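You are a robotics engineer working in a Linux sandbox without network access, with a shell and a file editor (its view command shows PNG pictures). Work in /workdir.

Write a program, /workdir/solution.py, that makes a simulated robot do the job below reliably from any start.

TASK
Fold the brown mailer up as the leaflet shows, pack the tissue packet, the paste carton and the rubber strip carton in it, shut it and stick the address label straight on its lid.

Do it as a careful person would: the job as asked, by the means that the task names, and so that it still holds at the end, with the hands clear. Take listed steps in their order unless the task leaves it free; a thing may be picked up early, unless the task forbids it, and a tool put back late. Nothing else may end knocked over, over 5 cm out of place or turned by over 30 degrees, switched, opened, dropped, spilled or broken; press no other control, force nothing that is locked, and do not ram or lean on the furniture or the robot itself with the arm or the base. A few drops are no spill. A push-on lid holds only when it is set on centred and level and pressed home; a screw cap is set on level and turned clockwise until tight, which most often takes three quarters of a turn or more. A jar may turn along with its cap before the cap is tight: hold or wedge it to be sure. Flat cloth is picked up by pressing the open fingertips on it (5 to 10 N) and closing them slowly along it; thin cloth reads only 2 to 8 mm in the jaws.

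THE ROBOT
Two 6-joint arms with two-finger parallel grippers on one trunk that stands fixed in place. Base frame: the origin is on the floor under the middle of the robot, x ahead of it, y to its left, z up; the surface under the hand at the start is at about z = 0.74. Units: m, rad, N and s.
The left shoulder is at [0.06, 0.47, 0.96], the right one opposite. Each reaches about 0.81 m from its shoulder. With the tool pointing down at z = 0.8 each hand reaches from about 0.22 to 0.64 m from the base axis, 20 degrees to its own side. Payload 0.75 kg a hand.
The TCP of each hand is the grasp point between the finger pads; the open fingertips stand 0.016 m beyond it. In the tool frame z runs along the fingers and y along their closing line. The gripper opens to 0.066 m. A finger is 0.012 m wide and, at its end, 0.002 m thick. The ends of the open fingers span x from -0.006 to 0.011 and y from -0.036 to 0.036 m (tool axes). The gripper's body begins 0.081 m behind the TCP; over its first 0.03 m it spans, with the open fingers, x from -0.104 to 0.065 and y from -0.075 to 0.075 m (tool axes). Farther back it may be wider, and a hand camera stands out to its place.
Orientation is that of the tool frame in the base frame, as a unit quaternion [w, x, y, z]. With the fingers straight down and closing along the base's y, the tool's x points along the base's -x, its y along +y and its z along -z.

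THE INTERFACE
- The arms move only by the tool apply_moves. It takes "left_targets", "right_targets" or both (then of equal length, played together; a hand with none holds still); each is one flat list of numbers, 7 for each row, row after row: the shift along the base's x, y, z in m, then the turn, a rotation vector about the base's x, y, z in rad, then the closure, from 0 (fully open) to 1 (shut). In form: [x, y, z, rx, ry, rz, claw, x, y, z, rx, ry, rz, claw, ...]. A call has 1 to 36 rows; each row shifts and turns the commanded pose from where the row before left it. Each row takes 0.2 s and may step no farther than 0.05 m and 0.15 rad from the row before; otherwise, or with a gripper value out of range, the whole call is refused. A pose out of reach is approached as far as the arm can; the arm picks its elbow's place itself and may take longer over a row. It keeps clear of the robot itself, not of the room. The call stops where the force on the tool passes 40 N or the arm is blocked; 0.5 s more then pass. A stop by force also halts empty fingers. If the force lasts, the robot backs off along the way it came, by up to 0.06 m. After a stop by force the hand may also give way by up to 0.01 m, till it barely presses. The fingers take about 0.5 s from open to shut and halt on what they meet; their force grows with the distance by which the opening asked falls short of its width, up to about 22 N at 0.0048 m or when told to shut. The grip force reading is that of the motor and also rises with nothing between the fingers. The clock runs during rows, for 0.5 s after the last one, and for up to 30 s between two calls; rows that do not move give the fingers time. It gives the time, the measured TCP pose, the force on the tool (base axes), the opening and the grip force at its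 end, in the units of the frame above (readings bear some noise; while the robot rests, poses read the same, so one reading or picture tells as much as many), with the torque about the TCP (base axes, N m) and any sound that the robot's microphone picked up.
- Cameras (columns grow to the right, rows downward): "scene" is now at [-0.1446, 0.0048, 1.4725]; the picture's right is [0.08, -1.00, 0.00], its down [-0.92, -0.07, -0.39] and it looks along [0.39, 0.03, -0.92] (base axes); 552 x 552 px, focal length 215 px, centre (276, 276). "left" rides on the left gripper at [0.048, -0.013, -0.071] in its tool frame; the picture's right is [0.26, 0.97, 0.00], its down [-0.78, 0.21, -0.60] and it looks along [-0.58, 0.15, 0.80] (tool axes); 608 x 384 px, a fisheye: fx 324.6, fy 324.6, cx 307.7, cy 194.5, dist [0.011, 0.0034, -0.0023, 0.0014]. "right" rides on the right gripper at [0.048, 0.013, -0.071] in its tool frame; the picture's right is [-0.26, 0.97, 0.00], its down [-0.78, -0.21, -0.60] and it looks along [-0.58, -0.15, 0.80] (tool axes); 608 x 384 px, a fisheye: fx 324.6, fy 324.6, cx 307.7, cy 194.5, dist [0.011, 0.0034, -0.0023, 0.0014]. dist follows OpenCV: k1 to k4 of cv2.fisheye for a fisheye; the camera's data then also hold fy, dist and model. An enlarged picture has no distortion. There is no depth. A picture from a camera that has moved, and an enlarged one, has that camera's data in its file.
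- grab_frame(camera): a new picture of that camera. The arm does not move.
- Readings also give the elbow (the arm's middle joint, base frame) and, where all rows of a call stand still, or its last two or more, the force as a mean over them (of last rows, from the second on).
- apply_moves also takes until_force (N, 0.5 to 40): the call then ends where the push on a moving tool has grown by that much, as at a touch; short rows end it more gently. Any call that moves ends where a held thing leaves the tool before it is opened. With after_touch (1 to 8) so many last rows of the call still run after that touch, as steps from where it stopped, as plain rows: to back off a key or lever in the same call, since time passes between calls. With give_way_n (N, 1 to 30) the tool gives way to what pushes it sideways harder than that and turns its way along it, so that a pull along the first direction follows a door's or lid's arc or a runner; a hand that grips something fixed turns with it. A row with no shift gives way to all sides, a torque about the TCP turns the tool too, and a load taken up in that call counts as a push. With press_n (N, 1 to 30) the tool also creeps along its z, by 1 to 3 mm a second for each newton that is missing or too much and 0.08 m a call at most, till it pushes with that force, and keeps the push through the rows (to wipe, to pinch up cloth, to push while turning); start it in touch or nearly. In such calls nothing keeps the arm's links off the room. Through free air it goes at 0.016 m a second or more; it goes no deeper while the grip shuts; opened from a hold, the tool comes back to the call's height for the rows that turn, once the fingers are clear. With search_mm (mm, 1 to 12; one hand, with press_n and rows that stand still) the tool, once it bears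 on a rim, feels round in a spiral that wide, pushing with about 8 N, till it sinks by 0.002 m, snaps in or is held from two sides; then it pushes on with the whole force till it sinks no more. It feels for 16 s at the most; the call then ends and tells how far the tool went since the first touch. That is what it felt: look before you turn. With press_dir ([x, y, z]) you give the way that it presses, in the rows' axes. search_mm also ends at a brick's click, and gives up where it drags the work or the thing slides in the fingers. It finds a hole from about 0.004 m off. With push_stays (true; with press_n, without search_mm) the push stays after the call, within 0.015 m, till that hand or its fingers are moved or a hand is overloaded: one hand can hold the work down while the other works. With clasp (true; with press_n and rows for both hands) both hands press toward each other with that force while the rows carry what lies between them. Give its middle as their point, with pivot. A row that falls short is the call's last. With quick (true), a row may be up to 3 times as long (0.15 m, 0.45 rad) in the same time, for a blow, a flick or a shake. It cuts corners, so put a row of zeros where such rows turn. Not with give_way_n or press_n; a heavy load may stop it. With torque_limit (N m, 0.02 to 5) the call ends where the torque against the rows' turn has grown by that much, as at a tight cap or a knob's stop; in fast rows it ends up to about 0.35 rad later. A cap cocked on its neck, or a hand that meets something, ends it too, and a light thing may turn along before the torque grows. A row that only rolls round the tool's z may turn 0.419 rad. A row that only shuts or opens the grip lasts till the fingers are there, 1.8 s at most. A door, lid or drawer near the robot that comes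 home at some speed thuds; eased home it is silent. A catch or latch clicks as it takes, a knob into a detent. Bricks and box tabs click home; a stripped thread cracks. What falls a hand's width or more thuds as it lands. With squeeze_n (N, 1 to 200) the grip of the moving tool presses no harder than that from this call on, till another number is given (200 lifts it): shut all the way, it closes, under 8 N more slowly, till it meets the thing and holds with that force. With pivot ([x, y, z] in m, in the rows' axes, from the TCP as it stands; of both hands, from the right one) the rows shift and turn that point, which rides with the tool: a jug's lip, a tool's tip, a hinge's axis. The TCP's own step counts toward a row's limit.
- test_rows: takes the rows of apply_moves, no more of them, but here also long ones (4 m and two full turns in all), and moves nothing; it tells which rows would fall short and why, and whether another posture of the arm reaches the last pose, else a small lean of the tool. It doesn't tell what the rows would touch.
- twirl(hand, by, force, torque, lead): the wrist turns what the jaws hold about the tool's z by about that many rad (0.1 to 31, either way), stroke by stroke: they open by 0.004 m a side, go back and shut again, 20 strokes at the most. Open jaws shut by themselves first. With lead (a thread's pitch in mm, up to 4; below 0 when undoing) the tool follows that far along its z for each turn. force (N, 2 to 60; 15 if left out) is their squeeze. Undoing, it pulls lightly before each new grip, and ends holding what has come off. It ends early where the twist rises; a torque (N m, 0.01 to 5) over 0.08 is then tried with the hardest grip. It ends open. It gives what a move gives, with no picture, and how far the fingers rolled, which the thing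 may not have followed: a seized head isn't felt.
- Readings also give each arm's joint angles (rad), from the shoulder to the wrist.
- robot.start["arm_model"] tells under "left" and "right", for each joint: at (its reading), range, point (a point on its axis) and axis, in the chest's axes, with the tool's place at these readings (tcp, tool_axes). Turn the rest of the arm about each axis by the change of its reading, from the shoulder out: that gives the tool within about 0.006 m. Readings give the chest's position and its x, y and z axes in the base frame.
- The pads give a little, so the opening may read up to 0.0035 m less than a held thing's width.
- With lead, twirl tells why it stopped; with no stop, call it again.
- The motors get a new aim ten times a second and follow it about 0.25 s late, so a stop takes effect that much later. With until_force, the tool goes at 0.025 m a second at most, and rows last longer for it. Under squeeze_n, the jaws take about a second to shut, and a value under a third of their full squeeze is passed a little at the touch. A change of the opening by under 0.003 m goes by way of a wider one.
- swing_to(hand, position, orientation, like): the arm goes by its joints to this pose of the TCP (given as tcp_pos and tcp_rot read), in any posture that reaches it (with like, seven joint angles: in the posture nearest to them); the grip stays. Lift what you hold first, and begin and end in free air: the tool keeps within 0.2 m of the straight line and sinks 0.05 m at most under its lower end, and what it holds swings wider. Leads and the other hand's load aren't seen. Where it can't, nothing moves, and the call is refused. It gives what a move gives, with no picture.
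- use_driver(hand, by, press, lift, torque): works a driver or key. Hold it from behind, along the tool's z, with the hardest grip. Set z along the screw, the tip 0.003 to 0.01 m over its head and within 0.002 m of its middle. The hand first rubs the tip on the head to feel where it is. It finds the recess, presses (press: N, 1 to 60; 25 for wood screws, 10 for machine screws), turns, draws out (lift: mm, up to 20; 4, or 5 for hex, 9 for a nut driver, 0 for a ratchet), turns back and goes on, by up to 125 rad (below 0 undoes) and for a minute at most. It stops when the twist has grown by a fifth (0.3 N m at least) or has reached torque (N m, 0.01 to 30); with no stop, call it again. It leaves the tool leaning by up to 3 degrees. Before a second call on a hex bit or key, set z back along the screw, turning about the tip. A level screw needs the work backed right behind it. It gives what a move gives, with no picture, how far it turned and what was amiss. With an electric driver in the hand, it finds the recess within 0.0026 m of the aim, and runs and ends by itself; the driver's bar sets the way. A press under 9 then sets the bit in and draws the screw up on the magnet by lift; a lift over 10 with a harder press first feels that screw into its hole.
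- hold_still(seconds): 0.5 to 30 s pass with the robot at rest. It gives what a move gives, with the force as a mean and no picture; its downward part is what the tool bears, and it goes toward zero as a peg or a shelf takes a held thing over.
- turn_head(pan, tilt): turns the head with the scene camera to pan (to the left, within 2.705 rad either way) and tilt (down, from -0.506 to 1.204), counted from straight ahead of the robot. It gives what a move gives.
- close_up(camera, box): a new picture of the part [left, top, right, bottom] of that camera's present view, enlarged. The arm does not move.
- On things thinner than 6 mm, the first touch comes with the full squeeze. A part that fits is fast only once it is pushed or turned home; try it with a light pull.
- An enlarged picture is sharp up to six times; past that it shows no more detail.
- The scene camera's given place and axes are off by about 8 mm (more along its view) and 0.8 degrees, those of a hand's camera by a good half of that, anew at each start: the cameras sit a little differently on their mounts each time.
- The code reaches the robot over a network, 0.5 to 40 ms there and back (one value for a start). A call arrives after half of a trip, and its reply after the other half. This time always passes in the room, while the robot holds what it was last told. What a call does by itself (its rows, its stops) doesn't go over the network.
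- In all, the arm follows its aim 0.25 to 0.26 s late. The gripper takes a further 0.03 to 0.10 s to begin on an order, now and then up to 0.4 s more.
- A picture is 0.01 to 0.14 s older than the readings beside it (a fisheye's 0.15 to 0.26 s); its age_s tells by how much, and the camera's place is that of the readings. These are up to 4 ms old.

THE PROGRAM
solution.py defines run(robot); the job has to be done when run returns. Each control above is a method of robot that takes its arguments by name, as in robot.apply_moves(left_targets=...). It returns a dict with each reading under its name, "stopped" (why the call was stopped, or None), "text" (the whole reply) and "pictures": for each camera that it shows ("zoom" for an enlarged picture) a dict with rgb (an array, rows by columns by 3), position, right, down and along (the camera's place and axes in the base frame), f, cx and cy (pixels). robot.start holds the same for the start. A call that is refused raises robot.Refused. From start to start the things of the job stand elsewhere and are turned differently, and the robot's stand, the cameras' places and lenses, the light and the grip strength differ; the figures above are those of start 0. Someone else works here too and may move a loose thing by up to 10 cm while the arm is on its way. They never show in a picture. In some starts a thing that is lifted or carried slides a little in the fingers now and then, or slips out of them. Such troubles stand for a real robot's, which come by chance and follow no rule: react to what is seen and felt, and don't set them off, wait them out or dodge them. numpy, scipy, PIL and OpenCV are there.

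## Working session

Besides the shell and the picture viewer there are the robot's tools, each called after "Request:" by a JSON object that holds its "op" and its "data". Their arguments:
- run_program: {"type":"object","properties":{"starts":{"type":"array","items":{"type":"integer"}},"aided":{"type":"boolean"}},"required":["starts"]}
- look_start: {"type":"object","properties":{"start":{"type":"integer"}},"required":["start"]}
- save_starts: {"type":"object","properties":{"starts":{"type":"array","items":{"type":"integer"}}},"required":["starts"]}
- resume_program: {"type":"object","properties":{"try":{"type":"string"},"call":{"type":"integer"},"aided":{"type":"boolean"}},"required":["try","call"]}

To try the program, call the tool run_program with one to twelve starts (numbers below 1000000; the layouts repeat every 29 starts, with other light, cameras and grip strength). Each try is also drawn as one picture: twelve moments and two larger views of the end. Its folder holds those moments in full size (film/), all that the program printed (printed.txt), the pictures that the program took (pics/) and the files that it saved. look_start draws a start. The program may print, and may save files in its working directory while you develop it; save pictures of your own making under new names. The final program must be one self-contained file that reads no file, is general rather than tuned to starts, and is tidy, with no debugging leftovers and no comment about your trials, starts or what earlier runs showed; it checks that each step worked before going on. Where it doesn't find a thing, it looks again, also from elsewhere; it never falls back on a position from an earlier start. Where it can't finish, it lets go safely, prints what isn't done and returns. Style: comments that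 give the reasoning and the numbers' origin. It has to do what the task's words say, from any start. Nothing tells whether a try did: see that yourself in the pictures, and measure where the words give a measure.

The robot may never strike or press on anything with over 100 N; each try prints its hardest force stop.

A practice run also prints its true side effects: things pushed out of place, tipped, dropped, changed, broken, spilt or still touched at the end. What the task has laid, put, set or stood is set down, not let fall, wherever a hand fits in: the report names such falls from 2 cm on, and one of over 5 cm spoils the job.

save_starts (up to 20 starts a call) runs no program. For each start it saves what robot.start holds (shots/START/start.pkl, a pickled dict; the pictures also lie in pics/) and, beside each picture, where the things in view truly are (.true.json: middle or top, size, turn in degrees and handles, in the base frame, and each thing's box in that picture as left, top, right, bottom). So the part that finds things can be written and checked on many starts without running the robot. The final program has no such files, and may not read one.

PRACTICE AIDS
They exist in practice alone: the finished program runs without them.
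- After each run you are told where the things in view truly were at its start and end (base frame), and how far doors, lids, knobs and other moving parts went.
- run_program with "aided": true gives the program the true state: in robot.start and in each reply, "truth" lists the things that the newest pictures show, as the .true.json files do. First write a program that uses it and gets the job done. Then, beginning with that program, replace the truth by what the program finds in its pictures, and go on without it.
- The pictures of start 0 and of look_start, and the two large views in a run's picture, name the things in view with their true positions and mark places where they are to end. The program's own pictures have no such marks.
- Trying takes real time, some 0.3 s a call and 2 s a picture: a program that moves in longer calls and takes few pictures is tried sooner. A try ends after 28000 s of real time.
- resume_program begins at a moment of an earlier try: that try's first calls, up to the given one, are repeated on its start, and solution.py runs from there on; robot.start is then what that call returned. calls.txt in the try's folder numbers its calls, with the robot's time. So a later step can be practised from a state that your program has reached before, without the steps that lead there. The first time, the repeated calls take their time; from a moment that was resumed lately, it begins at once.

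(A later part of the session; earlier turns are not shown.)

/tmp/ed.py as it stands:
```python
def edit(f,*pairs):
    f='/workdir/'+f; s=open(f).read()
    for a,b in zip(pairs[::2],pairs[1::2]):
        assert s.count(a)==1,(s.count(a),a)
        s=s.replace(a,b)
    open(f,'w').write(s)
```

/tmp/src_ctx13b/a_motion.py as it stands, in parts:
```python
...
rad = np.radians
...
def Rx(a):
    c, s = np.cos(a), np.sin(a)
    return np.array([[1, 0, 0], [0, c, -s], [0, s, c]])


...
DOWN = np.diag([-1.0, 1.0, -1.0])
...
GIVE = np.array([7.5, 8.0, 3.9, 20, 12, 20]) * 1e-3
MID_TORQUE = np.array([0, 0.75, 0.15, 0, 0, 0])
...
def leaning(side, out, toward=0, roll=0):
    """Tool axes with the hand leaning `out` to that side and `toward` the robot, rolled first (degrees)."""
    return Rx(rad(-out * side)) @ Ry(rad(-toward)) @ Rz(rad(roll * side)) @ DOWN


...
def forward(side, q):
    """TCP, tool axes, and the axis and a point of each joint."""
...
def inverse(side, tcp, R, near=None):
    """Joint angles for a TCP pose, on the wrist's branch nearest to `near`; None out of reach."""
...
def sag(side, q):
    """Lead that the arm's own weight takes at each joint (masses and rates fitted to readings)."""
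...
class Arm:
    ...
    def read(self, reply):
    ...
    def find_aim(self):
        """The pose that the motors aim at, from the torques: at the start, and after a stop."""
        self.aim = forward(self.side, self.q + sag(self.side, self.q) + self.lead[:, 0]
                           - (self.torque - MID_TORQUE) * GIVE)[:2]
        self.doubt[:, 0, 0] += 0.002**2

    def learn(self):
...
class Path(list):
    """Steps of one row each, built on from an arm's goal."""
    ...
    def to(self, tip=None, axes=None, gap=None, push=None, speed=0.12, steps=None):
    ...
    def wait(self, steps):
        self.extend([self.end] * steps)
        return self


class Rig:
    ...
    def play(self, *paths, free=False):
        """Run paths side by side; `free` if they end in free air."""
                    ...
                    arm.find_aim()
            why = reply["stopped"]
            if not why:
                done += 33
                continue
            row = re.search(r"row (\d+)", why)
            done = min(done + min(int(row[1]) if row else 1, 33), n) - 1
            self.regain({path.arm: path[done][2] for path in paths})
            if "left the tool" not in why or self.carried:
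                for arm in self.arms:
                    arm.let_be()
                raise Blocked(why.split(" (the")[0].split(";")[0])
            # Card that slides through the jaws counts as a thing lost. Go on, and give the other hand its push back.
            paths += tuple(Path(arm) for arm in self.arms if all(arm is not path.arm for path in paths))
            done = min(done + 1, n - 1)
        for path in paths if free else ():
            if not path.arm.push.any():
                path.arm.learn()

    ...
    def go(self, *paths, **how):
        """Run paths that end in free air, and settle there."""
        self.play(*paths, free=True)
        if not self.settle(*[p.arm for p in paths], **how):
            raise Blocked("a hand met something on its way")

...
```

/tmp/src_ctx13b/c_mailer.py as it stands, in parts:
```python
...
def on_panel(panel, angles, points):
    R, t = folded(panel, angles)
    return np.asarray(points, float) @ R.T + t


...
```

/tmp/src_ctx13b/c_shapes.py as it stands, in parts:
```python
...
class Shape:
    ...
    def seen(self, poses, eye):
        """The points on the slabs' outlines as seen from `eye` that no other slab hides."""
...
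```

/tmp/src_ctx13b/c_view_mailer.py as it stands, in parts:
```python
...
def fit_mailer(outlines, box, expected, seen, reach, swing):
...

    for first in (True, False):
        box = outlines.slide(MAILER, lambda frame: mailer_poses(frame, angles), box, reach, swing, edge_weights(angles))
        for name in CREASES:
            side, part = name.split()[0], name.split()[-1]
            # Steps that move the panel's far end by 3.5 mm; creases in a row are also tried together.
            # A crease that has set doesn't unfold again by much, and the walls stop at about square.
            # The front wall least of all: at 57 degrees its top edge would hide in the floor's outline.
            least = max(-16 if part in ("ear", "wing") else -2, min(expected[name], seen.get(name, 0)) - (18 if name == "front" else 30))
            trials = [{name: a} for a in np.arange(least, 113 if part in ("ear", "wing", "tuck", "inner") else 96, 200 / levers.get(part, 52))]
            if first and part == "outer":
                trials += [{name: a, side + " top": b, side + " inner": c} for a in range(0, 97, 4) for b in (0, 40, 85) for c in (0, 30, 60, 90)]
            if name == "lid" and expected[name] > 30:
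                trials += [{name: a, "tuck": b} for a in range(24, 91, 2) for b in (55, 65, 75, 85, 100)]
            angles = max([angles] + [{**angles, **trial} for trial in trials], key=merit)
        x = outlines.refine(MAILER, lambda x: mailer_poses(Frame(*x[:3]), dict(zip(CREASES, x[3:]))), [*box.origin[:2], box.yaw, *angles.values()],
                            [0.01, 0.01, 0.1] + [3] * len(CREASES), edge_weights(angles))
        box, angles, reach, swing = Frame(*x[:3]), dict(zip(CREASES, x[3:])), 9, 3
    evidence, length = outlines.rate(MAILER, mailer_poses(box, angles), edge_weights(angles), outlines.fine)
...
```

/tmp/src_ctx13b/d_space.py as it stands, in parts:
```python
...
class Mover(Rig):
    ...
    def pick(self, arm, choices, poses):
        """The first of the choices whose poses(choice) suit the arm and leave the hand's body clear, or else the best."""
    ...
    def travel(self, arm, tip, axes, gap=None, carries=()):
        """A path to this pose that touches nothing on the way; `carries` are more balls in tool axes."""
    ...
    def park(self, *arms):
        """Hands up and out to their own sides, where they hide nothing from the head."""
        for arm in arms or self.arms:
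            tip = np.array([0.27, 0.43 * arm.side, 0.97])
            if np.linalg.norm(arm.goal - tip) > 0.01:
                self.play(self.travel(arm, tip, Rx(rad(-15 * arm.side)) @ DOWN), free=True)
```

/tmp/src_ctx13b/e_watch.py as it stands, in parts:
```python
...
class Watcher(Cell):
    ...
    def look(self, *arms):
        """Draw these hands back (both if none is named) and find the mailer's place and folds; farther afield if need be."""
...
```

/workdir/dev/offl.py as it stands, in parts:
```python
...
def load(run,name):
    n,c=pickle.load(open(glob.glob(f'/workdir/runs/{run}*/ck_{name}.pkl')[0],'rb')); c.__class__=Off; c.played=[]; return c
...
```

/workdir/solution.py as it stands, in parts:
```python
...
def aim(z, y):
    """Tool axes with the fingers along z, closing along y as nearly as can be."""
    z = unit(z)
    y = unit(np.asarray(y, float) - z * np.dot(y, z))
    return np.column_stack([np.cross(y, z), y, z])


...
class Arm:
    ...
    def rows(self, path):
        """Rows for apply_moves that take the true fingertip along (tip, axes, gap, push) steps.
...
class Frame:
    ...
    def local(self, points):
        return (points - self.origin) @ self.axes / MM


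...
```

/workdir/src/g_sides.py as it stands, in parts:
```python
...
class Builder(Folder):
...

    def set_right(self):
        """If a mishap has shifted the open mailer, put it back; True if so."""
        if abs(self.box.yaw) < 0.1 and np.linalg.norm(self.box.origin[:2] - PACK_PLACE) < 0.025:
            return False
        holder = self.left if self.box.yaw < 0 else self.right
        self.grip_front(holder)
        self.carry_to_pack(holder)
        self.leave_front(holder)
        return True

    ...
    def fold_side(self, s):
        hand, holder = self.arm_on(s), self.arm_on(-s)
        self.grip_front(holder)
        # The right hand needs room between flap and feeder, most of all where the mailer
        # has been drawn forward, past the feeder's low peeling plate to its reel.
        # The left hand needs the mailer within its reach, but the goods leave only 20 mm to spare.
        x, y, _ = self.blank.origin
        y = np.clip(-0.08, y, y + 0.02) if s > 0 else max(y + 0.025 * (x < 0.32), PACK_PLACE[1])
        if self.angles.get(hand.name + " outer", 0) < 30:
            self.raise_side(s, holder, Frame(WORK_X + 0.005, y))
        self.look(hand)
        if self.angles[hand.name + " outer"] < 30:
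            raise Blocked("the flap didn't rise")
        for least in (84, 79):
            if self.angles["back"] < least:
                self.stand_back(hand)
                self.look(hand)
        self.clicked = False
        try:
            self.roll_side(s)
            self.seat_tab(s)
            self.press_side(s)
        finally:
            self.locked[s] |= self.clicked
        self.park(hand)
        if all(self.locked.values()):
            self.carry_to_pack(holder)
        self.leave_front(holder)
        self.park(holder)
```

```bash
cd /workdir; sed -n '/CKPT ears\|ck ears\|ears /,$p' runs/095_start29/printed.txt | cut -c1-200 | head -40; grep -h "hand passed\|force on" runs/094_start2/calls.txt | head -3 | cut -c1-300; cat dev/e8.py
```

```text
<ears 228> L242 ro=49 (394 44 0) d[-2.5 1.7]0.5 q0.67
 L248 B=83 rfe=96/89 (393 43 -1)  
 (click 256) L261 lfe=96 ro=89 (395 44 1) d[-2.9 2]0.8 
<left 263> L275 lo=49 ro=95 (397 16 -0)  q0.64
 L281 B=89 ro=96/90 (395 17 -0) d[-2.7 2.4]0.7 
   STOP 285 row 30 (left hand): the held thing left
     in ['roll_side', 'fold_side'] l[9 87 20] w16 F[8 -9 -6]
 L309 B=79 lw=75 lo=42 lt=67/45 li=108/68 ro=90 (393 16 -0)  q0.56
 L314 lt=60 li=113 (393 17 -0)  q0.51
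 L320 B=90 lbe=101 lt=85 li=29 (392 18 -0) d[-2.9 2.4]0.6 q0.62
   STOP 328 row 24 (left hand): the held thing left
     in ['roll_side', 'fold_side'] l[-3 88 18] w16 F[5 -10 -5]
 L349 lfe=107 lbe=108 lo=53 lt=78/46 li=31/71 (394 15 -1)  
 L354 ro=95 (393 16 -1)  q0.59
 L384 B=82 lfe=100 lbe=102 lo=48 lt=78/44 li=32/72 ro=89 (389 17 0)  q0.64
 L390 li=37 ro=96/90 (390 16 0)  q0.60
 L418 lt=85/44 li=27/73 ro=89 (385 16 1)  q0.67
 L423 ro=96/90 (385 16 0)  q0.60
 L453 lt=83/43 li=28/73 ro=89 (381 18 1) d[-2.1 2.2]0.2 q0.63
Gave up: folding the second side wall didn't succeed. Not done: folding the second side wall; packing the goods; folding the lid's tuck and wings; shutting the lid; sticking the label on
def run(robot):
    c=Aided(Counted(robot)); c.robot.strict=False
    c.work(c.plan())
```

```bash
cd /workdir; cp -r src /tmp/src_ctx14a; cat > /tmp/e14.py <<'E'
exec(open('/tmp/ed.py').read())
edit('src/a_motion.py',
'''        self.aim = forward(self.side, self.q + sag(self.side, self.q) + self.lead[:, 0]
                           - (self.torque - MID_TORQUE) * GIVE)[:2]
        self.doubt[:, 0, 0] += 0.002**2
''','''        self.aim = forward(self.side, self.q + sag(self.side, self.q) - (self.torque - MID_TORQUE) * GIVE)[:2]
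        self.lead[:, 0] = 0
        self.doubt[:, 0, 0] += 0.002**2

    def book_lead(self):
        """A lead that lasts from pose to pose is in truth an error of the aim; book half of it there."""
        self.lead[:, 0] /= 2
        self.aim = forward(self.side, inverse(self.side, *self.aim, self.q) - self.lead[:, 0])[:2]
''',
'''            if "left the tool" not in why or self.carried:
''','''            resting = [arm for arm in self.arms if all(arm is not path.arm for path in paths)]
            if not ("left the tool" in why and not self.carried or any(f"({arm.name} hand)" in why for arm in resting)):
''',
'''            # Card that slides through the jaws counts as a thing lost. Go on, and give the other hand its push back.
            paths += tuple(Path(arm) for arm in self.arms if all(arm is not path.arm for path in paths))
''','''            # Card that slides through the jaws counts as a thing lost, and friction can read as an overload
            # of the holding hand. Go on, and give that hand its push back.
            paths += tuple(Path(arm) for arm in resting)
''')
edit('src/d_space.py',
'''Rx(rad(-15 * arm.side)) @ DOWN), free=True)
''','''Rx(rad(-15 * arm.side)) @ DOWN), free=True)
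                arm.book_lead()
''')
edit('src/c_view_mailer.py',
'''            least = max(-16 if part in ("ear", "wing") else -2, min(expected[name], seen.get(name, 0)) - (18 if name == "front" else 30))
            trials = [{name: a} for a in np.arange(least, 113 if part in ("ear", "wing", "tuck", "inner") else 96, 200 / levers.get(part, 52))]
''','''            # An ear counts as folded only once it has been pushed in; pushing it again does no harm.
            low, high = sorted((expected[name], seen.get(name, 0)))
            least = max({"ear": -45, "wing": -16}.get(part, -2), low - (18 if name == "front" else 30))
            most = min(113, high + 50) if part == "ear" else 113 if part in ("wing", "tuck", "inner") else 96
            trials = [{name: a} for a in np.arange(least, most, 200 / levers.get(part, 52))]
''')
edit('src/g_sides.py',
'''    def set_right(self):
''','''    def flatten_wing(self, arm):
        """The wing that was creased to get under the lid stands in the side flap's way.

        It rests flat once it has been bent 22 degrees backward, which with the lid's give takes 31 mm.
        """
        B, s, wing = self.box, arm.side, arm.name + " wing"
        before = lambda mm: B(on_panel("lid", self.angles, [165, 117 * s, mm]))
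        start = before(18 + 45 * np.sin(rad(self.angles[wing])))
        axes = self.pick(arm, [B.axes @ leaning(s, out, toward) for toward in (30, 20, 40) for out in (25, 35, 15)],
                         lambda R: [(start, R), (before(-31), R)])
        self.go(self.travel(arm, start, axes, 0), within=0.003)
        self.play(Path(arm).to(before(-31), speed=0.04).wait(12).to(before(15), speed=0.06))
        self.angles[wing] = 0

    def set_right(self):
''',
'''        for least in (84, 79):
''','''        if self.angles[hand.name + " wing"] > 6:
            self.flatten_wing(hand)
            self.look(hand)
        for least in (84, 79):
''')
E
python /tmp/e14.py; grep -h -o "STOP.*force.*" runs/09[45]*/printed.txt | head -3
cat > /tmp/wing.py <<'E'
import pickle,glob,re,numpy as np
for d in sorted(glob.glob('/workdir/runs/09[45]_*/')):
    t=open(d+'printed.txt').read(); a=re.search(r'<left (\d+)>',t); b=re.search(r'<right (\d+)>',t)
    if not a: continue
    a=int(a[1]); b=int(b[1]) if b else a+60; o=[]
    for f in sorted(glob.glob(d+'d_*_look.pkl')):
        n=int(f.split('_')[-2])
        if a-5<n<b:
            L=pickle.load(open(f,'rb')); w='left' if L['blank'][1]>0.01 else 'right'; T=L['truth'].get(f'brown mailer {w} lid wing')
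            o.append('%d:%.0f/%.0f(B%.0f L%.0f)'%(n,L['angles'][w+' wing'],T['now'],L['angles']['back'],L['angles']['lid']))
    print(d.split('/')[-2],w[0],*o[:5])
E
python /tmp/wing.py
```

```text
STOP 53 row 3 (left hand): the force on the too [-3 3 36] [0 0 2]
STOP 165 row 23 (left hand): the force on the to [11 -1 2] [10 -12 -3]
STOP 201 row 27 (right hand): the force on the t [5 0 -1] [-6 0 2]
094_start10 l 243:-4/-4(B84 L-0) 261:-2/-4(B84 L0) 268:-3/-4(B90 L4) 282:-4/-4(B90 L-1)
094_start14 r 274:-2/-2(B87 L-1) 288:-2/-2(B87 L-2) 303:-2/-2(B86 L-2)
094_start20 l 263:-2/-2(B86 L1) 279:-2/-2(B86 L0) 295:-2/-2(B86 L-0)
094_start23 l 247:-2/-2(B85 L1) 262:-3/-2(B86 L-0) 277:-2/-2(B85 L-0)
094_start26 r 242:-1/-2(B85 L2) 258:-1/-2(B85 L1) 272:-2/-2(B86 L-1)
094_start30 r 262:-2/-3(B86 L1) 278:-1/-3(B86 L0) 295:-2/-3(B86 L-1)
094_start4 r 255:-2/-3(B85 L0) 273:-1/-3(B85 L0) 287:-2/-3(B85 L-1)
094_start40 l 267:-2/-2(B84 L1) 283:-3/-2(B84 L0) 299:-2/-2(B84 L-0)
094_start44 r 226:-2/-3(B86 L1) 240:-1/-3(B86 L1) 254:-2/-3(B86 L-1)
094_start6 r 236:-1/-2(B87 L0) 251:-1/-2(B86 L1) 267:-0/-2(B86 L0)
095_start12 r 226:-2/-2(B87 L1) 243:-2/-2(B87 L1) 258:-1/-2(B87 L-0)
095_start16 r 224:-2/-2(B85 L0) 240:-1/-2(B84 L1) 255:-1/-2(B84 L-1)
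095_start19 r 243:-1/-2(B86 L1) 259:-1/-2(B86 L1) 275:-1/-2(B86 L0)
095_start2 r 241:-2/-3(B84 L-0) 258:-2/-3(B84 L-0) 277:-2/-3(B84 L-2)
095_start21 r 273:-2/-3(B84 L1) 291:-3/-3(B83 L1) 296:-3/-3(B91 L2) 310:-3/-3(B91 L1) 315:-2/-3(B91 L1)
095_start22 r 230:-2/-2(B87 L0) 246:-0/-2(B86 L1) 261:-1/-2(B86 L-0)
095_start24 l 245:-3/-3(B86 L1) 261:-3/-3(B86 L0) 275:-2/-3(B86 L0)
095_start25 r 241:-2/-2(B86 L-0) 256:-2/-2(B86 L-0) 270:-1/-2(B85 L-1)
095_start29 l 262:5/6(B82 L3) 276:6/6(B83 L2) 282:5/6(B89 L7) 310:75/75(B79 L2) 315:75/75(B79 L2)
095_start47 l 280:-3/-3(B87 L0) 296:-3/-3(B87 L0) 310:-3/-3(B86 L-0)
095_start9 r 266:-1/-2(B87 L-0) 276:-1/-2(B86 L0) 286:-1/-2(B86 L0) 295:-1/-2(B86 L0) 304:-1/-2(B86 L-0)
```

```bash
cd /workdir; sed -i 's/if self.angles\[hand.name + " wing"\] > 6:/if self.angles[hand.name + " wing"] > 2:/' src/g_sides.py; ./build.sh dev/e8.py; python - <<'E'
import pickle,builtins,numpy as np
G={'__name__':'sol'}; exec(open('/workdir/solution.py').read(),G); builtins._G=G
n,c=pickle.load(open('/workdir/runs/095_start29/ck_left.pkl','rb'))
a=c.left; A=a.aim; a.book_lead(); print(a.aim[0]-A[0], a.lead[:,0])
c.angles['left outer']=48; c.angles['left wing']=10
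class Stop(Exception): pass
def go(p,**k): print('go',len(p),c.box.local(p.end[0]),p.end[1][:,2]); p.arm.rows(p)
def play(p,**k): print('play',len(p)); p.arm.rows(p)
c.go=go; c.play=play
c.flatten_wing(a)
c.angles['right outer']=48; c.angles['right wing']=10; c.flatten_wing(c.right)
E
python dev/vtest.py 1 '095_start9/d_146' 2>&1 | tail -3
```

```text
[0 0 0] [0 0 0 0 0 0]
go 14 [35.6 117 120.1] [0.5 -0.2 -0.8]
play 24
go 19 [35.6 -117 120.1] [0.5 0.4 -0.8]
play 24
095_start9/d_146 q1.03 d [-0.8 0.7] 0.5 lfe=-33/e4 4s
```

Request:
{"op": "run_program", "data": {"starts": [9,13,21,29,32,34,36,37,46,27,28,0], "aided": true}}

```text
start 9: the program ran to its end; ended at 1174 s after 430 calls; force stops 0; side effects: none; picture: runs/096_start9/film.png
truly, at the start (base frame, m): brown mailer middle [0.398, -0.025, 0.75], turned -90.0 degrees; tissue packet middle [0.606, 0.363, 0.757], turned 77.0 degrees; brown mailer inside top [0.402, -0.025, 0.752], turned -90.0 degrees; paste carton middle [0.418, 0.252, 0.758], turned -56.0 degrees; rubber strip carton middle [0.303, 0.256, 0.757], turned -172.0 degrees; address label middle [0.47, -0.345, 0.824], turned -90.0 degrees; brown mailer right front ear middle [0.323, -0.135, 0.75], turned to -0.0 degrees (shut 90.0, open 0.0); brown mailer front wall middle [0.322, -0.025, 0.75], turned to 0.0 degrees (shut 90.0, open 0.0); brown mailer left inner wall middle [0.398, 0.161, 0.75], turned to -0.0 degrees (shut 90.0, open 0.0); brown mailer right outer wall middle [0.398, -0.148, 0.75], turned to 0.0 degrees (shut 90.0, open 0.0); brown mailer left wall top middle [0.398, 0.13, 0.75], turned to -0.0 degrees (shut 90.0, open 0.0); brown mailer right wall top middle [0.398, -0.18, 0.75], turned to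 -0.0 degrees (shut 90.0, open 0.0); brown mailer right inner wall middle [0.398, -0.211, 0.75], turned to -0.0 degrees (shut 90.0, open 0.0); brown mailer left front ear middle [0.323, 0.085, 0.75], turned to -0.0 degrees (shut 90.0, open 0.0); brown mailer left outer wall middle [0.398, 0.098, 0.75], turned to 0.0 degrees (shut 90.0, open 0.0); brown mailer right back ear middle [0.473, -0.135, 0.75], turned to 0.0 degrees (shut 90.0, open 0.0)
truly, at the end (base frame, m): brown mailer middle [0.37, 0.009, 0.75], turned -90.0 degrees; rubber strip carton middle [0.352, -0.037, 0.76], turned -91.0 degrees; address label middle [0.375, -0.013, 0.808], turned -90.0 degrees; label feeder middle [0.531, -0.344, 0.786], turned -90.0 degrees; bare wing panel middle [0.439, -0.645, 0.753], turned 90.0 degrees; brown mailer left wall top middle [0.37, 0.099, 0.809], turned to 82.6 degrees (shut 90.0, open 0.0); brown mailer left front ear middle [0.34, 0.099, 0.78], turned to 89.3 degrees (shut 90.0, open 0.0); brown mailer left outer wall middle [0.37, 0.102, 0.78], turned to 89.6 degrees (shut 90.0, open 0.0); brown mailer left inner wall middle [0.37, 0.095, 0.781], turned to 96.7 degrees (shut 90.0, open 0.0); bare tail panel middle [0.44, -0.72, 0.753], turned -90.0 degrees; brown mailer right wall top middle [0.369, -0.082, 0.809], turned to 87.1 degrees (shut 90.0, open 0.0); brown mailer left lid wing middle [0.372, 0.089, 0.785], turned to 93.7 degrees (shut 90.0, open 0.0); brown mailer right front ear middle [0.339, -0.081, 0.78], turned to 89.4 degrees (shut 90.0, open 0.0); brown mailer right outer wall middle [0.369, -0.085, 0.78], turned to 89.5 degrees (shut 90.0, open 0.0); brown mailer right inner wall middle [0.369, -0.078, 0.781], turned to 92.1 degrees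 (shut 90.0, open 0.0); brown mailer right lid wing middle [0.371, -0.073, 0.785], turned to 91.7 degrees (shut 90.0, open 0.0)
truly, parts that move: brown mailer right front ear turns from 90 (shut) to 0 (open) degrees: -0 at the start, -11.2 to 152.7 on the way, 89.4 at the end; brown mailer front wall turns from 90 (shut) to 0 (open) degrees: 0 at the start, 0 to 145.1 on the way, 83.7 at the end; brown mailer left inner wall turns from 90 (shut) to 0 (open) degrees: -0 at the start, -0 to 109.2 on the way, 96.7 at the end; brown mailer right outer wall turns from 90 (shut) to 0 (open) degrees: 0 at the start, -0.3 to 90.5 on the way, 89.5 at the end; brown mailer left wall top turns from 90 (shut) to 0 (open) degrees: -0 at the start, -0 to 83.6 on the way, 82.6 at the end; brown mailer right wall top turns from 90 (shut) to 0 (open) degrees: -0 at the start, -0 to 87.1 on the way, 87.1 at the end; brown mailer right inner wall turns from 90 (shut) to 0 (open) degrees: -0 at the start, -0 to 111.6 on the way, 92.1 at the end; brown mailer left front ear turns from 90 (shut) to 0 (open) degrees: -0 at the start, -24.6 to 155.5 on the way, 89.3 at the end
blank [400.3 -19.5] [8, 8] [80, 80]
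 L39  (401 -19 1)  
 L58  (401 -19 1)  
<aside 64> L87 rw=12 (400 -18 1)  
 L107 B=86 (396 -18 2)  
<back 109> L127 F=87 B=75 (398 -18 1)  
<walls 129> L134 lfe=-12 rfe=-12 (397 -18 1)  
 L145 F=91 lfe=92 (398 -17 1)  
 L157 F=87 B=69 lbe=91 (398 -17 1)  
 L161  (399 -17 1)  
 L171 lbe=95 rfe=91 (398 -17 1)  
 L183 B=78 lbe=91 rbe=90 rw=19 (400 -20 2)  
<ears 185> L198 lo=47 (397 -21 -0)  
 L204 B=66 (397 -20 -0)  
 L211 B=86 rw=-1 (397 -20 0)  
   STOP 215 row 32 (left hand): the held thing left
     in ['roll_side', 'fold_side'] l[6 88 22] w13 F[5 -11 -3]
 (click 219) L224 lo=89 (398 -20 -1)  
<left 226> L240 ro=46 (397 18 0)  
 (click 247) L254 F=91 ro=89 (369 15 -0)  
<right 256> L280  (369 15 -0)  
 L303 F=85 (368 15 -0)  
 L322  (368 14 -0)  
   t[30.8 -0.7]88/0 p[-0.3 29.1]89/0 r[-16.9 -45]88/0
<packed 326> L342 Tk=51 lw=95 (371 12 1)  
 L356 rw=92 (370 14 -0)  
<flaps 358> L373 B=91 Lid=89 Tk=89 (370 14 -0)  
   F=82 B=92 lw=94 lp[2 57] box[1 0 -1]
<shut 377>   off addres [-3.7 0.1] -2
   white z94 [-3.6 -16.1] -2.8
 L425  (371 13 0)  
   white z61 [4.3 -21.2] 0.1
   F=85 lw=94 rw=92 lp[2 57] box[1 1 0]
<label 430>The mailer is folded, packed, shut and labelled.

start 13: the program ran to its end; ended at 1264 s after 458 calls; force stops 0; side effects: none; picture: runs/096_start13/film.png
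truly, at the start (base frame, m): brown mailer middle [0.341, -0.026, 0.75], turned -90.0 degrees; tissue packet middle [0.413, 0.273, 0.757], turned 120.0 degrees; brown mailer inside top [0.345, -0.026, 0.752], turned -90.0 degrees; paste carton middle [0.302, 0.379, 0.758], turned -155.0 degrees; rubber strip carton middle [0.531, 0.151, 0.757], turned -98.0 degrees; address label middle [0.411, -0.346, 0.824], turned -90.0 degrees; brown mailer right outer wall middle [0.34, -0.148, 0.75], turned to 0.0 degrees (shut 90.0, open 0.0); brown mailer right back ear middle [0.415, -0.137, 0.75], turned to 0.0 degrees (shut 90.0, open 0.0); brown mailer right wall top middle [0.339, -0.181, 0.75], turned to -0.0 degrees (shut 90.0, open 0.0); brown mailer right front ear middle [0.265, -0.136, 0.75], turned to -0.0 degrees (shut 90.0, open 0.0); brown mailer back wall middle [0.417, -0.026, 0.75], turned to -0.0 degrees (shut 90.0, open 0.0); brown mailer front wall middle [0.264, -0.025, 0.75], turned to 0.0 degrees (shut 90.0, open 0.0); packing board middle [0.413, -0.026, 0.744], turned -90.0 degrees; brown mailer right inner wall middle [0.339, -0.212, 0.75], turned to -0.0 degrees (shut 90.0, open 0.0); brown mailer left inner wall middle [0.342, 0.16, 0.75], turned to -0.0 degrees (shut 90.0, open 0.0); brown mailer left wall top middle [0.342, 0.129, 0.75], turned to -0.0 degrees (shut 90.0, open 0.0)
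truly, at the end (base frame, m): brown mailer middle [0.369, 0.021, 0.75], turned -90.0 degrees; rubber strip carton middle [0.353, -0.026, 0.76], turned -90.0 degrees; address label middle [0.372, -0.001, 0.808], turned -89.0 degrees; label feeder middle [0.472, -0.347, 0.786], turned -90.0 degrees; bare wing panel middle [0.389, -0.645, 0.753], turned 90.0 degrees; bare tail panel middle [0.39, -0.72, 0.753], turned -90.0 degrees; brown mailer left wall top middle [0.369, 0.111, 0.809], turned to 80.9 degrees (shut 90.0, open 0.0); brown mailer left front ear middle [0.34, 0.111, 0.779], turned to 89.4 degrees (shut 90.0, open 0.0); brown mailer left outer wall middle [0.369, 0.115, 0.78], turned to 89.6 degrees (shut 90.0, open 0.0); brown mailer left inner wall middle [0.369, 0.107, 0.781], turned to 98.3 degrees (shut 90.0, open 0.0); brown mailer left lid wing middle [0.37, 0.102, 0.785], turned to 93.9 degrees (shut 90.0, open 0.0); brown mailer left back ear middle [0.395, 0.111, 0.777], turned to 89.4 degrees (shut 90.0, open 0.0); brown mailer right wall top middle [0.368, -0.069, 0.809], turned to 86.9 degrees (shut 90.0, open 0.0); brown mailer right front ear middle [0.339, -0.069, 0.779], turned to 89.4 degrees (shut 90.0, open 0.0); brown mailer right outer wall middle [0.368, -0.073, 0.78], turned to 89.5 degrees (shut 90.0, open 0.0); brown mailer right inner wall middle [0.368, -0.065, 0.781], turned to 92.4 degrees (shut 90.0, open 0.0)
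truly, parts that move: brown mailer right outer wall turns from 90 (shut) to 0 (open) degrees: 0 at the start, -0.2 to 90.4 on the way, 89.5 at the end; brown mailer right back ear turns from 90 (shut) to 0 (open) degrees: 0 at the start, -20.4 to 146.2 on the way, 89.4 at the end; brown mailer right wall top turns from 90 (shut) to 0 (open) degrees: -0 at the start, -0 to 86.9 on the way, 86.9 at the end; brown mailer right front ear turns from 90 (shut) to 0 (open) degrees: -0 at the start, -1 to 155.5 on the way, 89.4 at the end; brown mailer back wall turns from 90 (shut) to 0 (open) degrees: -0 at the start, -0 to 145.2 on the way, 91.3 at the end; brown mailer front wall turns from 90 (shut) to 0 (open) degrees: 0 at the start, 0 to 141.5 on the way, 85.6 at the end; brown mailer right inner wall turns from 90 (shut) to 0 (open) degrees: -0 at the start, -0 to 111.5 on the way, 92.4 at the end; brown mailer left inner wall turns from 90 (shut) to 0 (open) degrees: -0 at the start, -0 to 110 on the way, 98.3 at the end
blank [343.2 -31.3] [8, 5] [80, 80]
 L39  (342 -31 -1)  
 L63  (342 -31 -1)  
 L85  (342 -31 -1)  
<aside 91> L110 rfe=6/-0 rw=13 (343 -31 -1)  
 L132 B=46 rw=11/18 (391 -30 -3)  
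 L149 B=85 rfe=7/0 (386 -33 -2)  
<back 151> L176 F=86 B=73 lfe=-14 (395 -40 1)  
<walls 178> L182 F=91 rfe=-7/-1 (393 -40 1)  
 L193 lfe=92 rfe=-7/-1 (393 -40 1)  
 L204 F=86 B=68 lfe=96 lbe=91 (393 -40 1)  
 L209 F=91 (393 -40 1)  
 L219 lbe=96 rfe=92 (393 -40 1)  
 L231 F=86 B=75 lbe=91 rbe=85 rw=17 (395 -38 2)  
<ears 233> L248 F=92 lo=47 (396 -35 -0)  
 L254 B=85 rw=-3 (395 -34 0)  
 (click 262) L267 lo=89 (397 -34 -1)  
<left 269> L280 rfe=86 ro=48 (398 16 0)  
 (click 287) L294 ro=89 (367 15 -0)  
<right 296> L316  (368 15 0)  
 L336  (364 15 1)  
 L354  (364 16 1)  
   t[29.4 -5.5]91/0 p[0 28.1]91/0 r[-14.4 -45.7]91/0
<packed 358> L374 Tk=52 lw=94 (366 14 3)  
 L389 rw=94 (365 14 3)  
<flaps 391> L407 B=89 Lid=89 Tk=90 (370 16 -0)  
   F=85 B=93 lw=94 lp[1 57] box[1 -1 0]
<shut 411>    END CLEARANCE 420 right -0.003
   white z94 [1.6 -16.2] -1.0
 L453  (370 16 -1)  
   white z61 [2.9 -22.8] 0.7
   F=85 B=91 lw=94 lp[2 57] box[1 0 1]
<label 458>The mailer is folded, packed, shut and labelled.

start 21: the program ran to its end; ended at 1244 s after 446 calls; force stops 0; side effects: none; picture: runs/096_start21/film.png
truly, at the start (base frame, m): brown mailer middle [0.345, -0.03, 0.75], turned -90.0 degrees; tissue packet middle [0.484, 0.399, 0.757], turned 36.0 degrees; brown mailer inside top [0.349, -0.03, 0.752], turned -90.0 degrees; paste carton middle [0.35, 0.373, 0.758], turned 174.0 degrees; rubber strip carton middle [0.54, 0.191, 0.757], turned 76.0 degrees; address label middle [0.42, -0.35, 0.824], turned -90.0 degrees; brown mailer back wall middle [0.422, -0.03, 0.75], turned to -0.0 degrees (shut 90.0, open 0.0); brown mailer front wall middle [0.269, -0.031, 0.75], turned to 0.0 degrees (shut 90.0, open 0.0); packing board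 middle [0.417, -0.03, 0.744], turned -90.0 degrees; brown mailer right outer wall middle [0.346, -0.153, 0.75], turned to 0.0 degrees (shut 90.0, open 0.0); brown mailer right back ear middle [0.421, -0.14, 0.75], turned to 0.0 degrees (shut 90.0, open 0.0); brown mailer right front ear middle [0.271, -0.141, 0.75], turned to -0.0 degrees (shut 90.0, open 0.0); brown mailer right wall top middle [0.346, -0.185, 0.75], turned to -0.0 degrees (shut 90.0, open 0.0); brown mailer left outer wall middle [0.345, 0.092, 0.75], turned to 0.0 degrees (shut 90.0, open 0.0); brown mailer left back ear middle [0.42, 0.081, 0.75], turned to 0.0 degrees (shut 90.0, open 0.0); brown mailer lid middle [0.497, -0.029, 0.75], turned to -0.0 degrees (shut 90.0, open 0.0)
truly, at the end (base frame, m): brown mailer middle [0.369, 0.013, 0.75], turned -91.0 degrees; rubber strip carton middle [0.352, -0.033, 0.76], turned 89.0 degrees; address label middle [0.373, -0.009, 0.808], turned -90.0 degrees; label feeder middle [0.481, -0.349, 0.786], turned -90.0 degrees; bare wing panel middle [0.389, -0.645, 0.753], turned 90.0 degrees; brown mailer left wall top middle [0.37, 0.103, 0.809], turned to 79.9 degrees (shut 90.0, open 0.0); bare tail panel middle [0.39, -0.72, 0.753], turned -90.0 degrees; brown mailer left front ear middle [0.34, 0.103, 0.78], turned to 89.4 degrees (shut 90.0, open 0.0); brown mailer left outer wall middle [0.37, 0.106, 0.78], turned to 89.6 degrees (shut 90.0, open 0.0); brown mailer left inner wall middle [0.37, 0.099, 0.782], turned to 99.3 degrees (shut 90.0, open 0.0); brown mailer right wall top middle [0.367, -0.078, 0.809], turned to 87.2 degrees (shut 90.0, open 0.0); brown mailer left lid wing middle [0.371, 0.093, 0.785], turned to 95.1 degrees (shut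 90.0, open 0.0); brown mailer left back ear middle [0.396, 0.102, 0.777], turned to 89.4 degrees (shut 90.0, open 0.0); brown mailer right front ear middle [0.338, -0.077, 0.78], turned to 89.4 degrees (shut 90.0, open 0.0); brown mailer right outer wall middle [0.367, -0.081, 0.78], turned to 89.5 degrees (shut 90.0, open 0.0); brown mailer right inner wall middle [0.367, -0.074, 0.781], turned to 92.1 degrees (shut 90.0, open 0.0)
truly, parts that move: brown mailer back wall turns from 90 (shut) to 0 (open) degrees: -0 at the start, -0 to 145.7 on the way, 91.3 at the end; brown mailer front wall turns from 90 (shut) to 0 (open) degrees: 0 at the start, 0 to 147.1 on the way, 84.2 at the end; brown mailer right outer wall turns from 90 (shut) to 0 (open) degrees: 0 at the start, -1.4 to 90.5 on the way, 89.5 at the end; brown mailer right back ear turns from 90 (shut) to 0 (open) degrees: 0 at the start, -21.6 to 146.7 on the way, 89.4 at the end; brown mailer right front ear turns from 90 (shut) to 0 (open) degrees: -0 at the start, -14 to 156 on the way, 89.4 at the end; brown mailer right wall top turns from 90 (shut) to 0 (open) degrees: -0 at the start, -0 to 87.2 on the way, 87.2 at the end; brown mailer left outer wall turns from 90 (shut) to 0 (open) degrees: 0 at the start, 0 to 90.5 on the way, 89.6 at the end; brown mailer left back ear turns from 90 (shut) to 0 (open) degrees: 0 at the start, -8.9 to 151.9 on the way, 89.4 at the end
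blank [348.3 -33] [8, 8] [79, 80]
 L39  (348 -33 -0)  
 L57  (348 -33 -0)  
<aside 63> L86 rw=13 (350 -32 -0)  
 L107 B=45 (390 -31 -6)  
 L124 B=85 (388 -32 -5)  
<back 126> L149 F=88 B=74 lfe=-15 rfe=-15 (391 -32 -4)  
<walls 151> L157 F=94 (394 -34 -2)  
 L168 lfe=92 (396 -33 -2)  
 L179 F=89 lbe=90 (400 -33 -4)  
 L187  (392 -31 -2)  
 L198 rfe=93 (392 -33 -3)  
 L211 rbe=86 (394 -35 -3)  
<ears 213> L226 lo=47 rw=17 (397 -37 -0)  
 L232 B=64 (397 -36 -0)  
 L239 B=86 rw=-1 (396 -35 0)  
 (click 247) L252 lo=89 (398 -35 -1)  
<left 254> L267 rfe=87 ro=46 (398 18 0)  
 (click 273) L280 ro=89 (367 11 -1)  
<right 282> L303  (368 11 -1)  
 L321  (366 11 -1)  
 L340  (365 11 -0)  
   t[30.9 -0.6]89/0 p[-2.3 27.1]90/0 r[-14.7 -46]90/0
<packed 344> L360 Tk=51 lw=96 (368 9 1)  
 L376 F=84 rw=95 (367 10 0)  
<flaps 378> L392 B=91 Lid=89 Tk=89 (370 10 -1)  
   F=84 B=92 lw=95 lp[2 57] box[1 0 0]
<shut 396>   off addres [-4 -0.2] -3
   white z94 [1.9 -14.1] -1.6
 L441  (371 10 -1)  
   white z61 [4 -21] 0.4
   F=82 B=92 lw=95 lp[2 57] box[1 1 0]
<label 446>The mailer is folded, packed, shut and labelled.

start 29: the program ran to its end; ended at 881 s after 311 calls; force stops 2, the hardest at 40 N; side effects: none; picture: runs/096_start29/film.png
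truly, at the start (base frame, m): brown mailer middle [0.244, 0.014, 0.75], turned -90.0 degrees; tissue packet middle [0.465, 0.354, 0.757], turned -59.0 degrees; brown mailer inside top [0.248, 0.014, 0.752], turned -90.0 degrees; paste carton middle [0.433, 0.242, 0.758], turned 9.0 degrees; rubber strip carton middle [0.368, 0.419, 0.757], turned 106.0 degrees; address label middle [0.314, -0.306, 0.824], turned -90.0 degrees; brown mailer back wall middle [0.32, 0.014, 0.75], turned to -0.0 degrees (shut 90.0, open 0.0); brown mailer lid middle [0.395, 0.013, 0.75], turned to -0.0 degrees (shut 90.0, open 0.0); packing board middle [0.316, 0.014, 0.744], turned -90.0 degrees; brown mailer right lid wing middle [0.394, -0.09, 0.75], turned to 0.0 degrees (shut 90.0, open 0.0); brown mailer right back ear middle [0.318, -0.097, 0.75], turned to 0.0 degrees (shut 90.0, open 0.0); brown mailer tuck flap middle [0.466, 0.013, 0.75], turned to -0.0 degrees (shut 90.0, open 0.0); brown mailer left lid wing middle [0.396, 0.116, 0.75], turned to 0.0 degrees (shut 90.0, open 0.0); brown mailer left back ear middle [0.319, 0.124, 0.75], turned to 0.0 degrees (shut 90.0, open 0.0); brown mailer right outer wall middle [0.243, -0.108, 0.75], turned to 0.0 degrees (shut 90.0, open 0.0); brown mailer right wall top middle [0.243, -0.141, 0.75], turned to -0.0 degrees (shut 90.0, open 0.0)
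truly, at the end (base frame, m): brown mailer middle [0.414, 0.036, 0.75], turned -74.0 degrees; tissue packet middle [0.465, 0.354, 0.757], turned -59.0 degrees; brown mailer inside top [0.418, 0.038, 0.752], turned -74.0 degrees; paste carton middle [0.393, 0.295, 0.758], turned 0.0 degrees; rubber strip carton middle [0.369, 0.42, 0.757], turned 106.0 degrees; address label middle [0.313, -0.311, 0.824], turned -88.0 degrees; label feeder middle [0.373, -0.309, 0.786], turned -88.0 degrees; bare wing panel middle [0.29, -0.595, 0.753], turned 90.0 degrees; bare tail panel middle [0.29, -0.67, 0.753], turned -90.0 degrees; ring weight middle [0.42, -0.61, 0.75], turned -90.0 degrees; brown mailer left inner wall middle [0.363, 0.216, 0.751], turned to -0.0 degrees (shut 90.0, open 0.0); brown mailer left wall top middle [0.371, 0.185, 0.751], turned to 0.6 degrees (shut 90.0, open 0.0); brown mailer left lid wing middle [0.459, 0.156, 0.85], turned to 12.9 degrees (shut 90.0, open 0.0); ring weight middle [0.485, -0.61, 0.75], turned -90.0 degrees; ring weight middle [0.42, -0.675, 0.75], turned -90.0 degrees; brown mailer left outer wall middle [0.38, 0.154, 0.751], turned to 0.2 degrees (shut 90.0, open 0.0)
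truly, parts that move: brown mailer back wall turns from 90 (shut) to 0 (open) degrees: -0 at the start, -0 to 140 on the way, 71.6 at the end; brown mailer lid turns from 90 (shut) to 0 (open) degrees: -0 at the start, -0.9 to 6.2 on the way, -0.4 at the end; brown mailer right lid wing turns from 90 (shut) to 0 (open) degrees: 0 at the start, -2.9 to 2.6 on the way, 1.1 at the end; brown mailer right back ear turns from 90 (shut) to 0 (open) degrees: 0 at the start, -1.9 to 158.3 on the way, 92.4 at the end; brown mailer tuck flap turns from 90 (shut) to 0 (open) degrees: -0 at the start, -0 to 0.1 on the way, 0.1 at the end; brown mailer left lid wing turns from 90 (shut) to 0 (open) degrees: 0 at the start, 0 to 37.1 on the way, 12.9 at the end; brown mailer left back ear turns from 90 (shut) to 0 (open) degrees: 0 at the start, -8 to 153.8 on the way, 89.7 at the end; brown mailer right outer wall turns from 90 (shut) to 0 (open) degrees: 0 at the start, 0 to 2.8 on the way, 0.2 at the end
blank [241.6 17.2] [6, 7] [80, 76]
 L39  (241 17 0)  
 L60  (240 17 0)  
<aside 66> L89 lw=13 (241 17 -0)  
 L109 B=46 (389 20 5)  
 L124 B=80 (374 19 8)  
<back 126> L148 F=89 B=69 lfe=-14 rfe=-12 (374 18 7) d[-2.4 2.3]0.4 
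<walls 150> L159 F=97 (387 16 3)  
 L170 lfe=85 (388 17 5)  
 L181 F=90 B=78 lfe=91 lbe=21 (378 18 12)  
 L188 F=95 (386 17 6)  
 L199 F=90 B=66 lfe=96 lbe=90 (384 22 10) d[-2.6 2.3]0.9 
 L206 F=95 (390 21 5)  
 L216 rfe=19 (404 36 14) d[-2 2.6]0.9 
 L228 F=90 rbe=93 (403 32 11) d[-2.3 2.3]0.5 
 L237  (394 22 4)  
 L251 lfe=92 (402 30 13) d[-2.7 2.3]1.1 
 L262  (396 23 6)  
   STOP 265 row 8 (right hand): the force on the to [4 1 4] [8 5 -4]
     in ['fold_ear', 'fold_ears'] r[-69 -142 53] w0 F[8 5 -4]
folding the right ears in: stopped in row 8 (right hand): the force on the tool passed its limit at 40 N
 L272  (399 27 11)  
 L278  (394 21 4)  
 L291  (401 31 13) d[-2.2 2.6]0.6 
 L298  (396 24 5) d[-2.6 2.1]0.7 
   STOP 302 row 35 (right hand): the force on the t [-8 -9 6] [0 -1 0]
     in ['fold_ear', 'fold_ears'] r[-12 -84 24] w0 F[-10 -33 17]
folding the right ears in: stopped in row 35 (right hand): the force on the tool passed its limit at 40 N
 L309  (409 42 17) d[-2.3 3.4]0.6 
Gave up: folding the right ears in didn't succeed. Not done: folding the right ears in; folding the first side wall; folding the second side wall; packing the goods; folding the lid's tuck and wings; shutting the lid; sticking the label on

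start 32: the program ran to its end; ended at 228 s after 134 calls; force stops 0; side effects: none; picture: runs/096_start32/film.png
truly, at the start (base frame, m): brown mailer middle [0.348, 0.025, 0.75], turned -90.0 degrees; tissue packet middle [0.453, 0.263, 0.757], turned 4.0 degrees; brown mailer inside top [0.352, 0.025, 0.752], turned -90.0 degrees; paste carton middle [0.427, 0.388, 0.758], turned 147.0 degrees; rubber strip carton middle [0.322, 0.302, 0.757], turned 105.0 degrees; address label middle [0.42, -0.295, 0.824], turned -90.0 degrees; brown mailer right outer wall middle [0.348, -0.098, 0.75], turned to 0.0 degrees (shut 90.0, open 0.0); brown mailer right wall top middle [0.348, -0.13, 0.75], turned to -0.0 degrees (shut 90.0, open 0.0); brown mailer right back ear middle [0.423, -0.085, 0.75], turned to 0.0 degrees (shut 90.0, open 0.0); brown mailer right front ear middle [0.273, -0.085, 0.75], turned to -0.0 degrees (shut 90.0, open 0.0); brown mailer right inner wall middle [0.348, -0.161, 0.75], turned to -0.0 degrees (shut 90.0, open 0.0); brown mailer back wall middle [0.425, 0.025, 0.75], turned to -0.0 degrees (shut 90.0, open 0.0); brown mailer front wall middle [0.272, 0.025, 0.75], turned to 0.0 degrees (shut 90.0, open 0.0); packing board middle [0.42, 0.025, 0.744], turned -90.0 degrees; brown mailer right lid wing middle [0.499, -0.078, 0.75], turned to 0.0 degrees (shut 90.0, open 0.0); brown mailer lid middle [0.499, 0.025, 0.75], turned to -0.0 degrees (shut 90.0, open 0.0)
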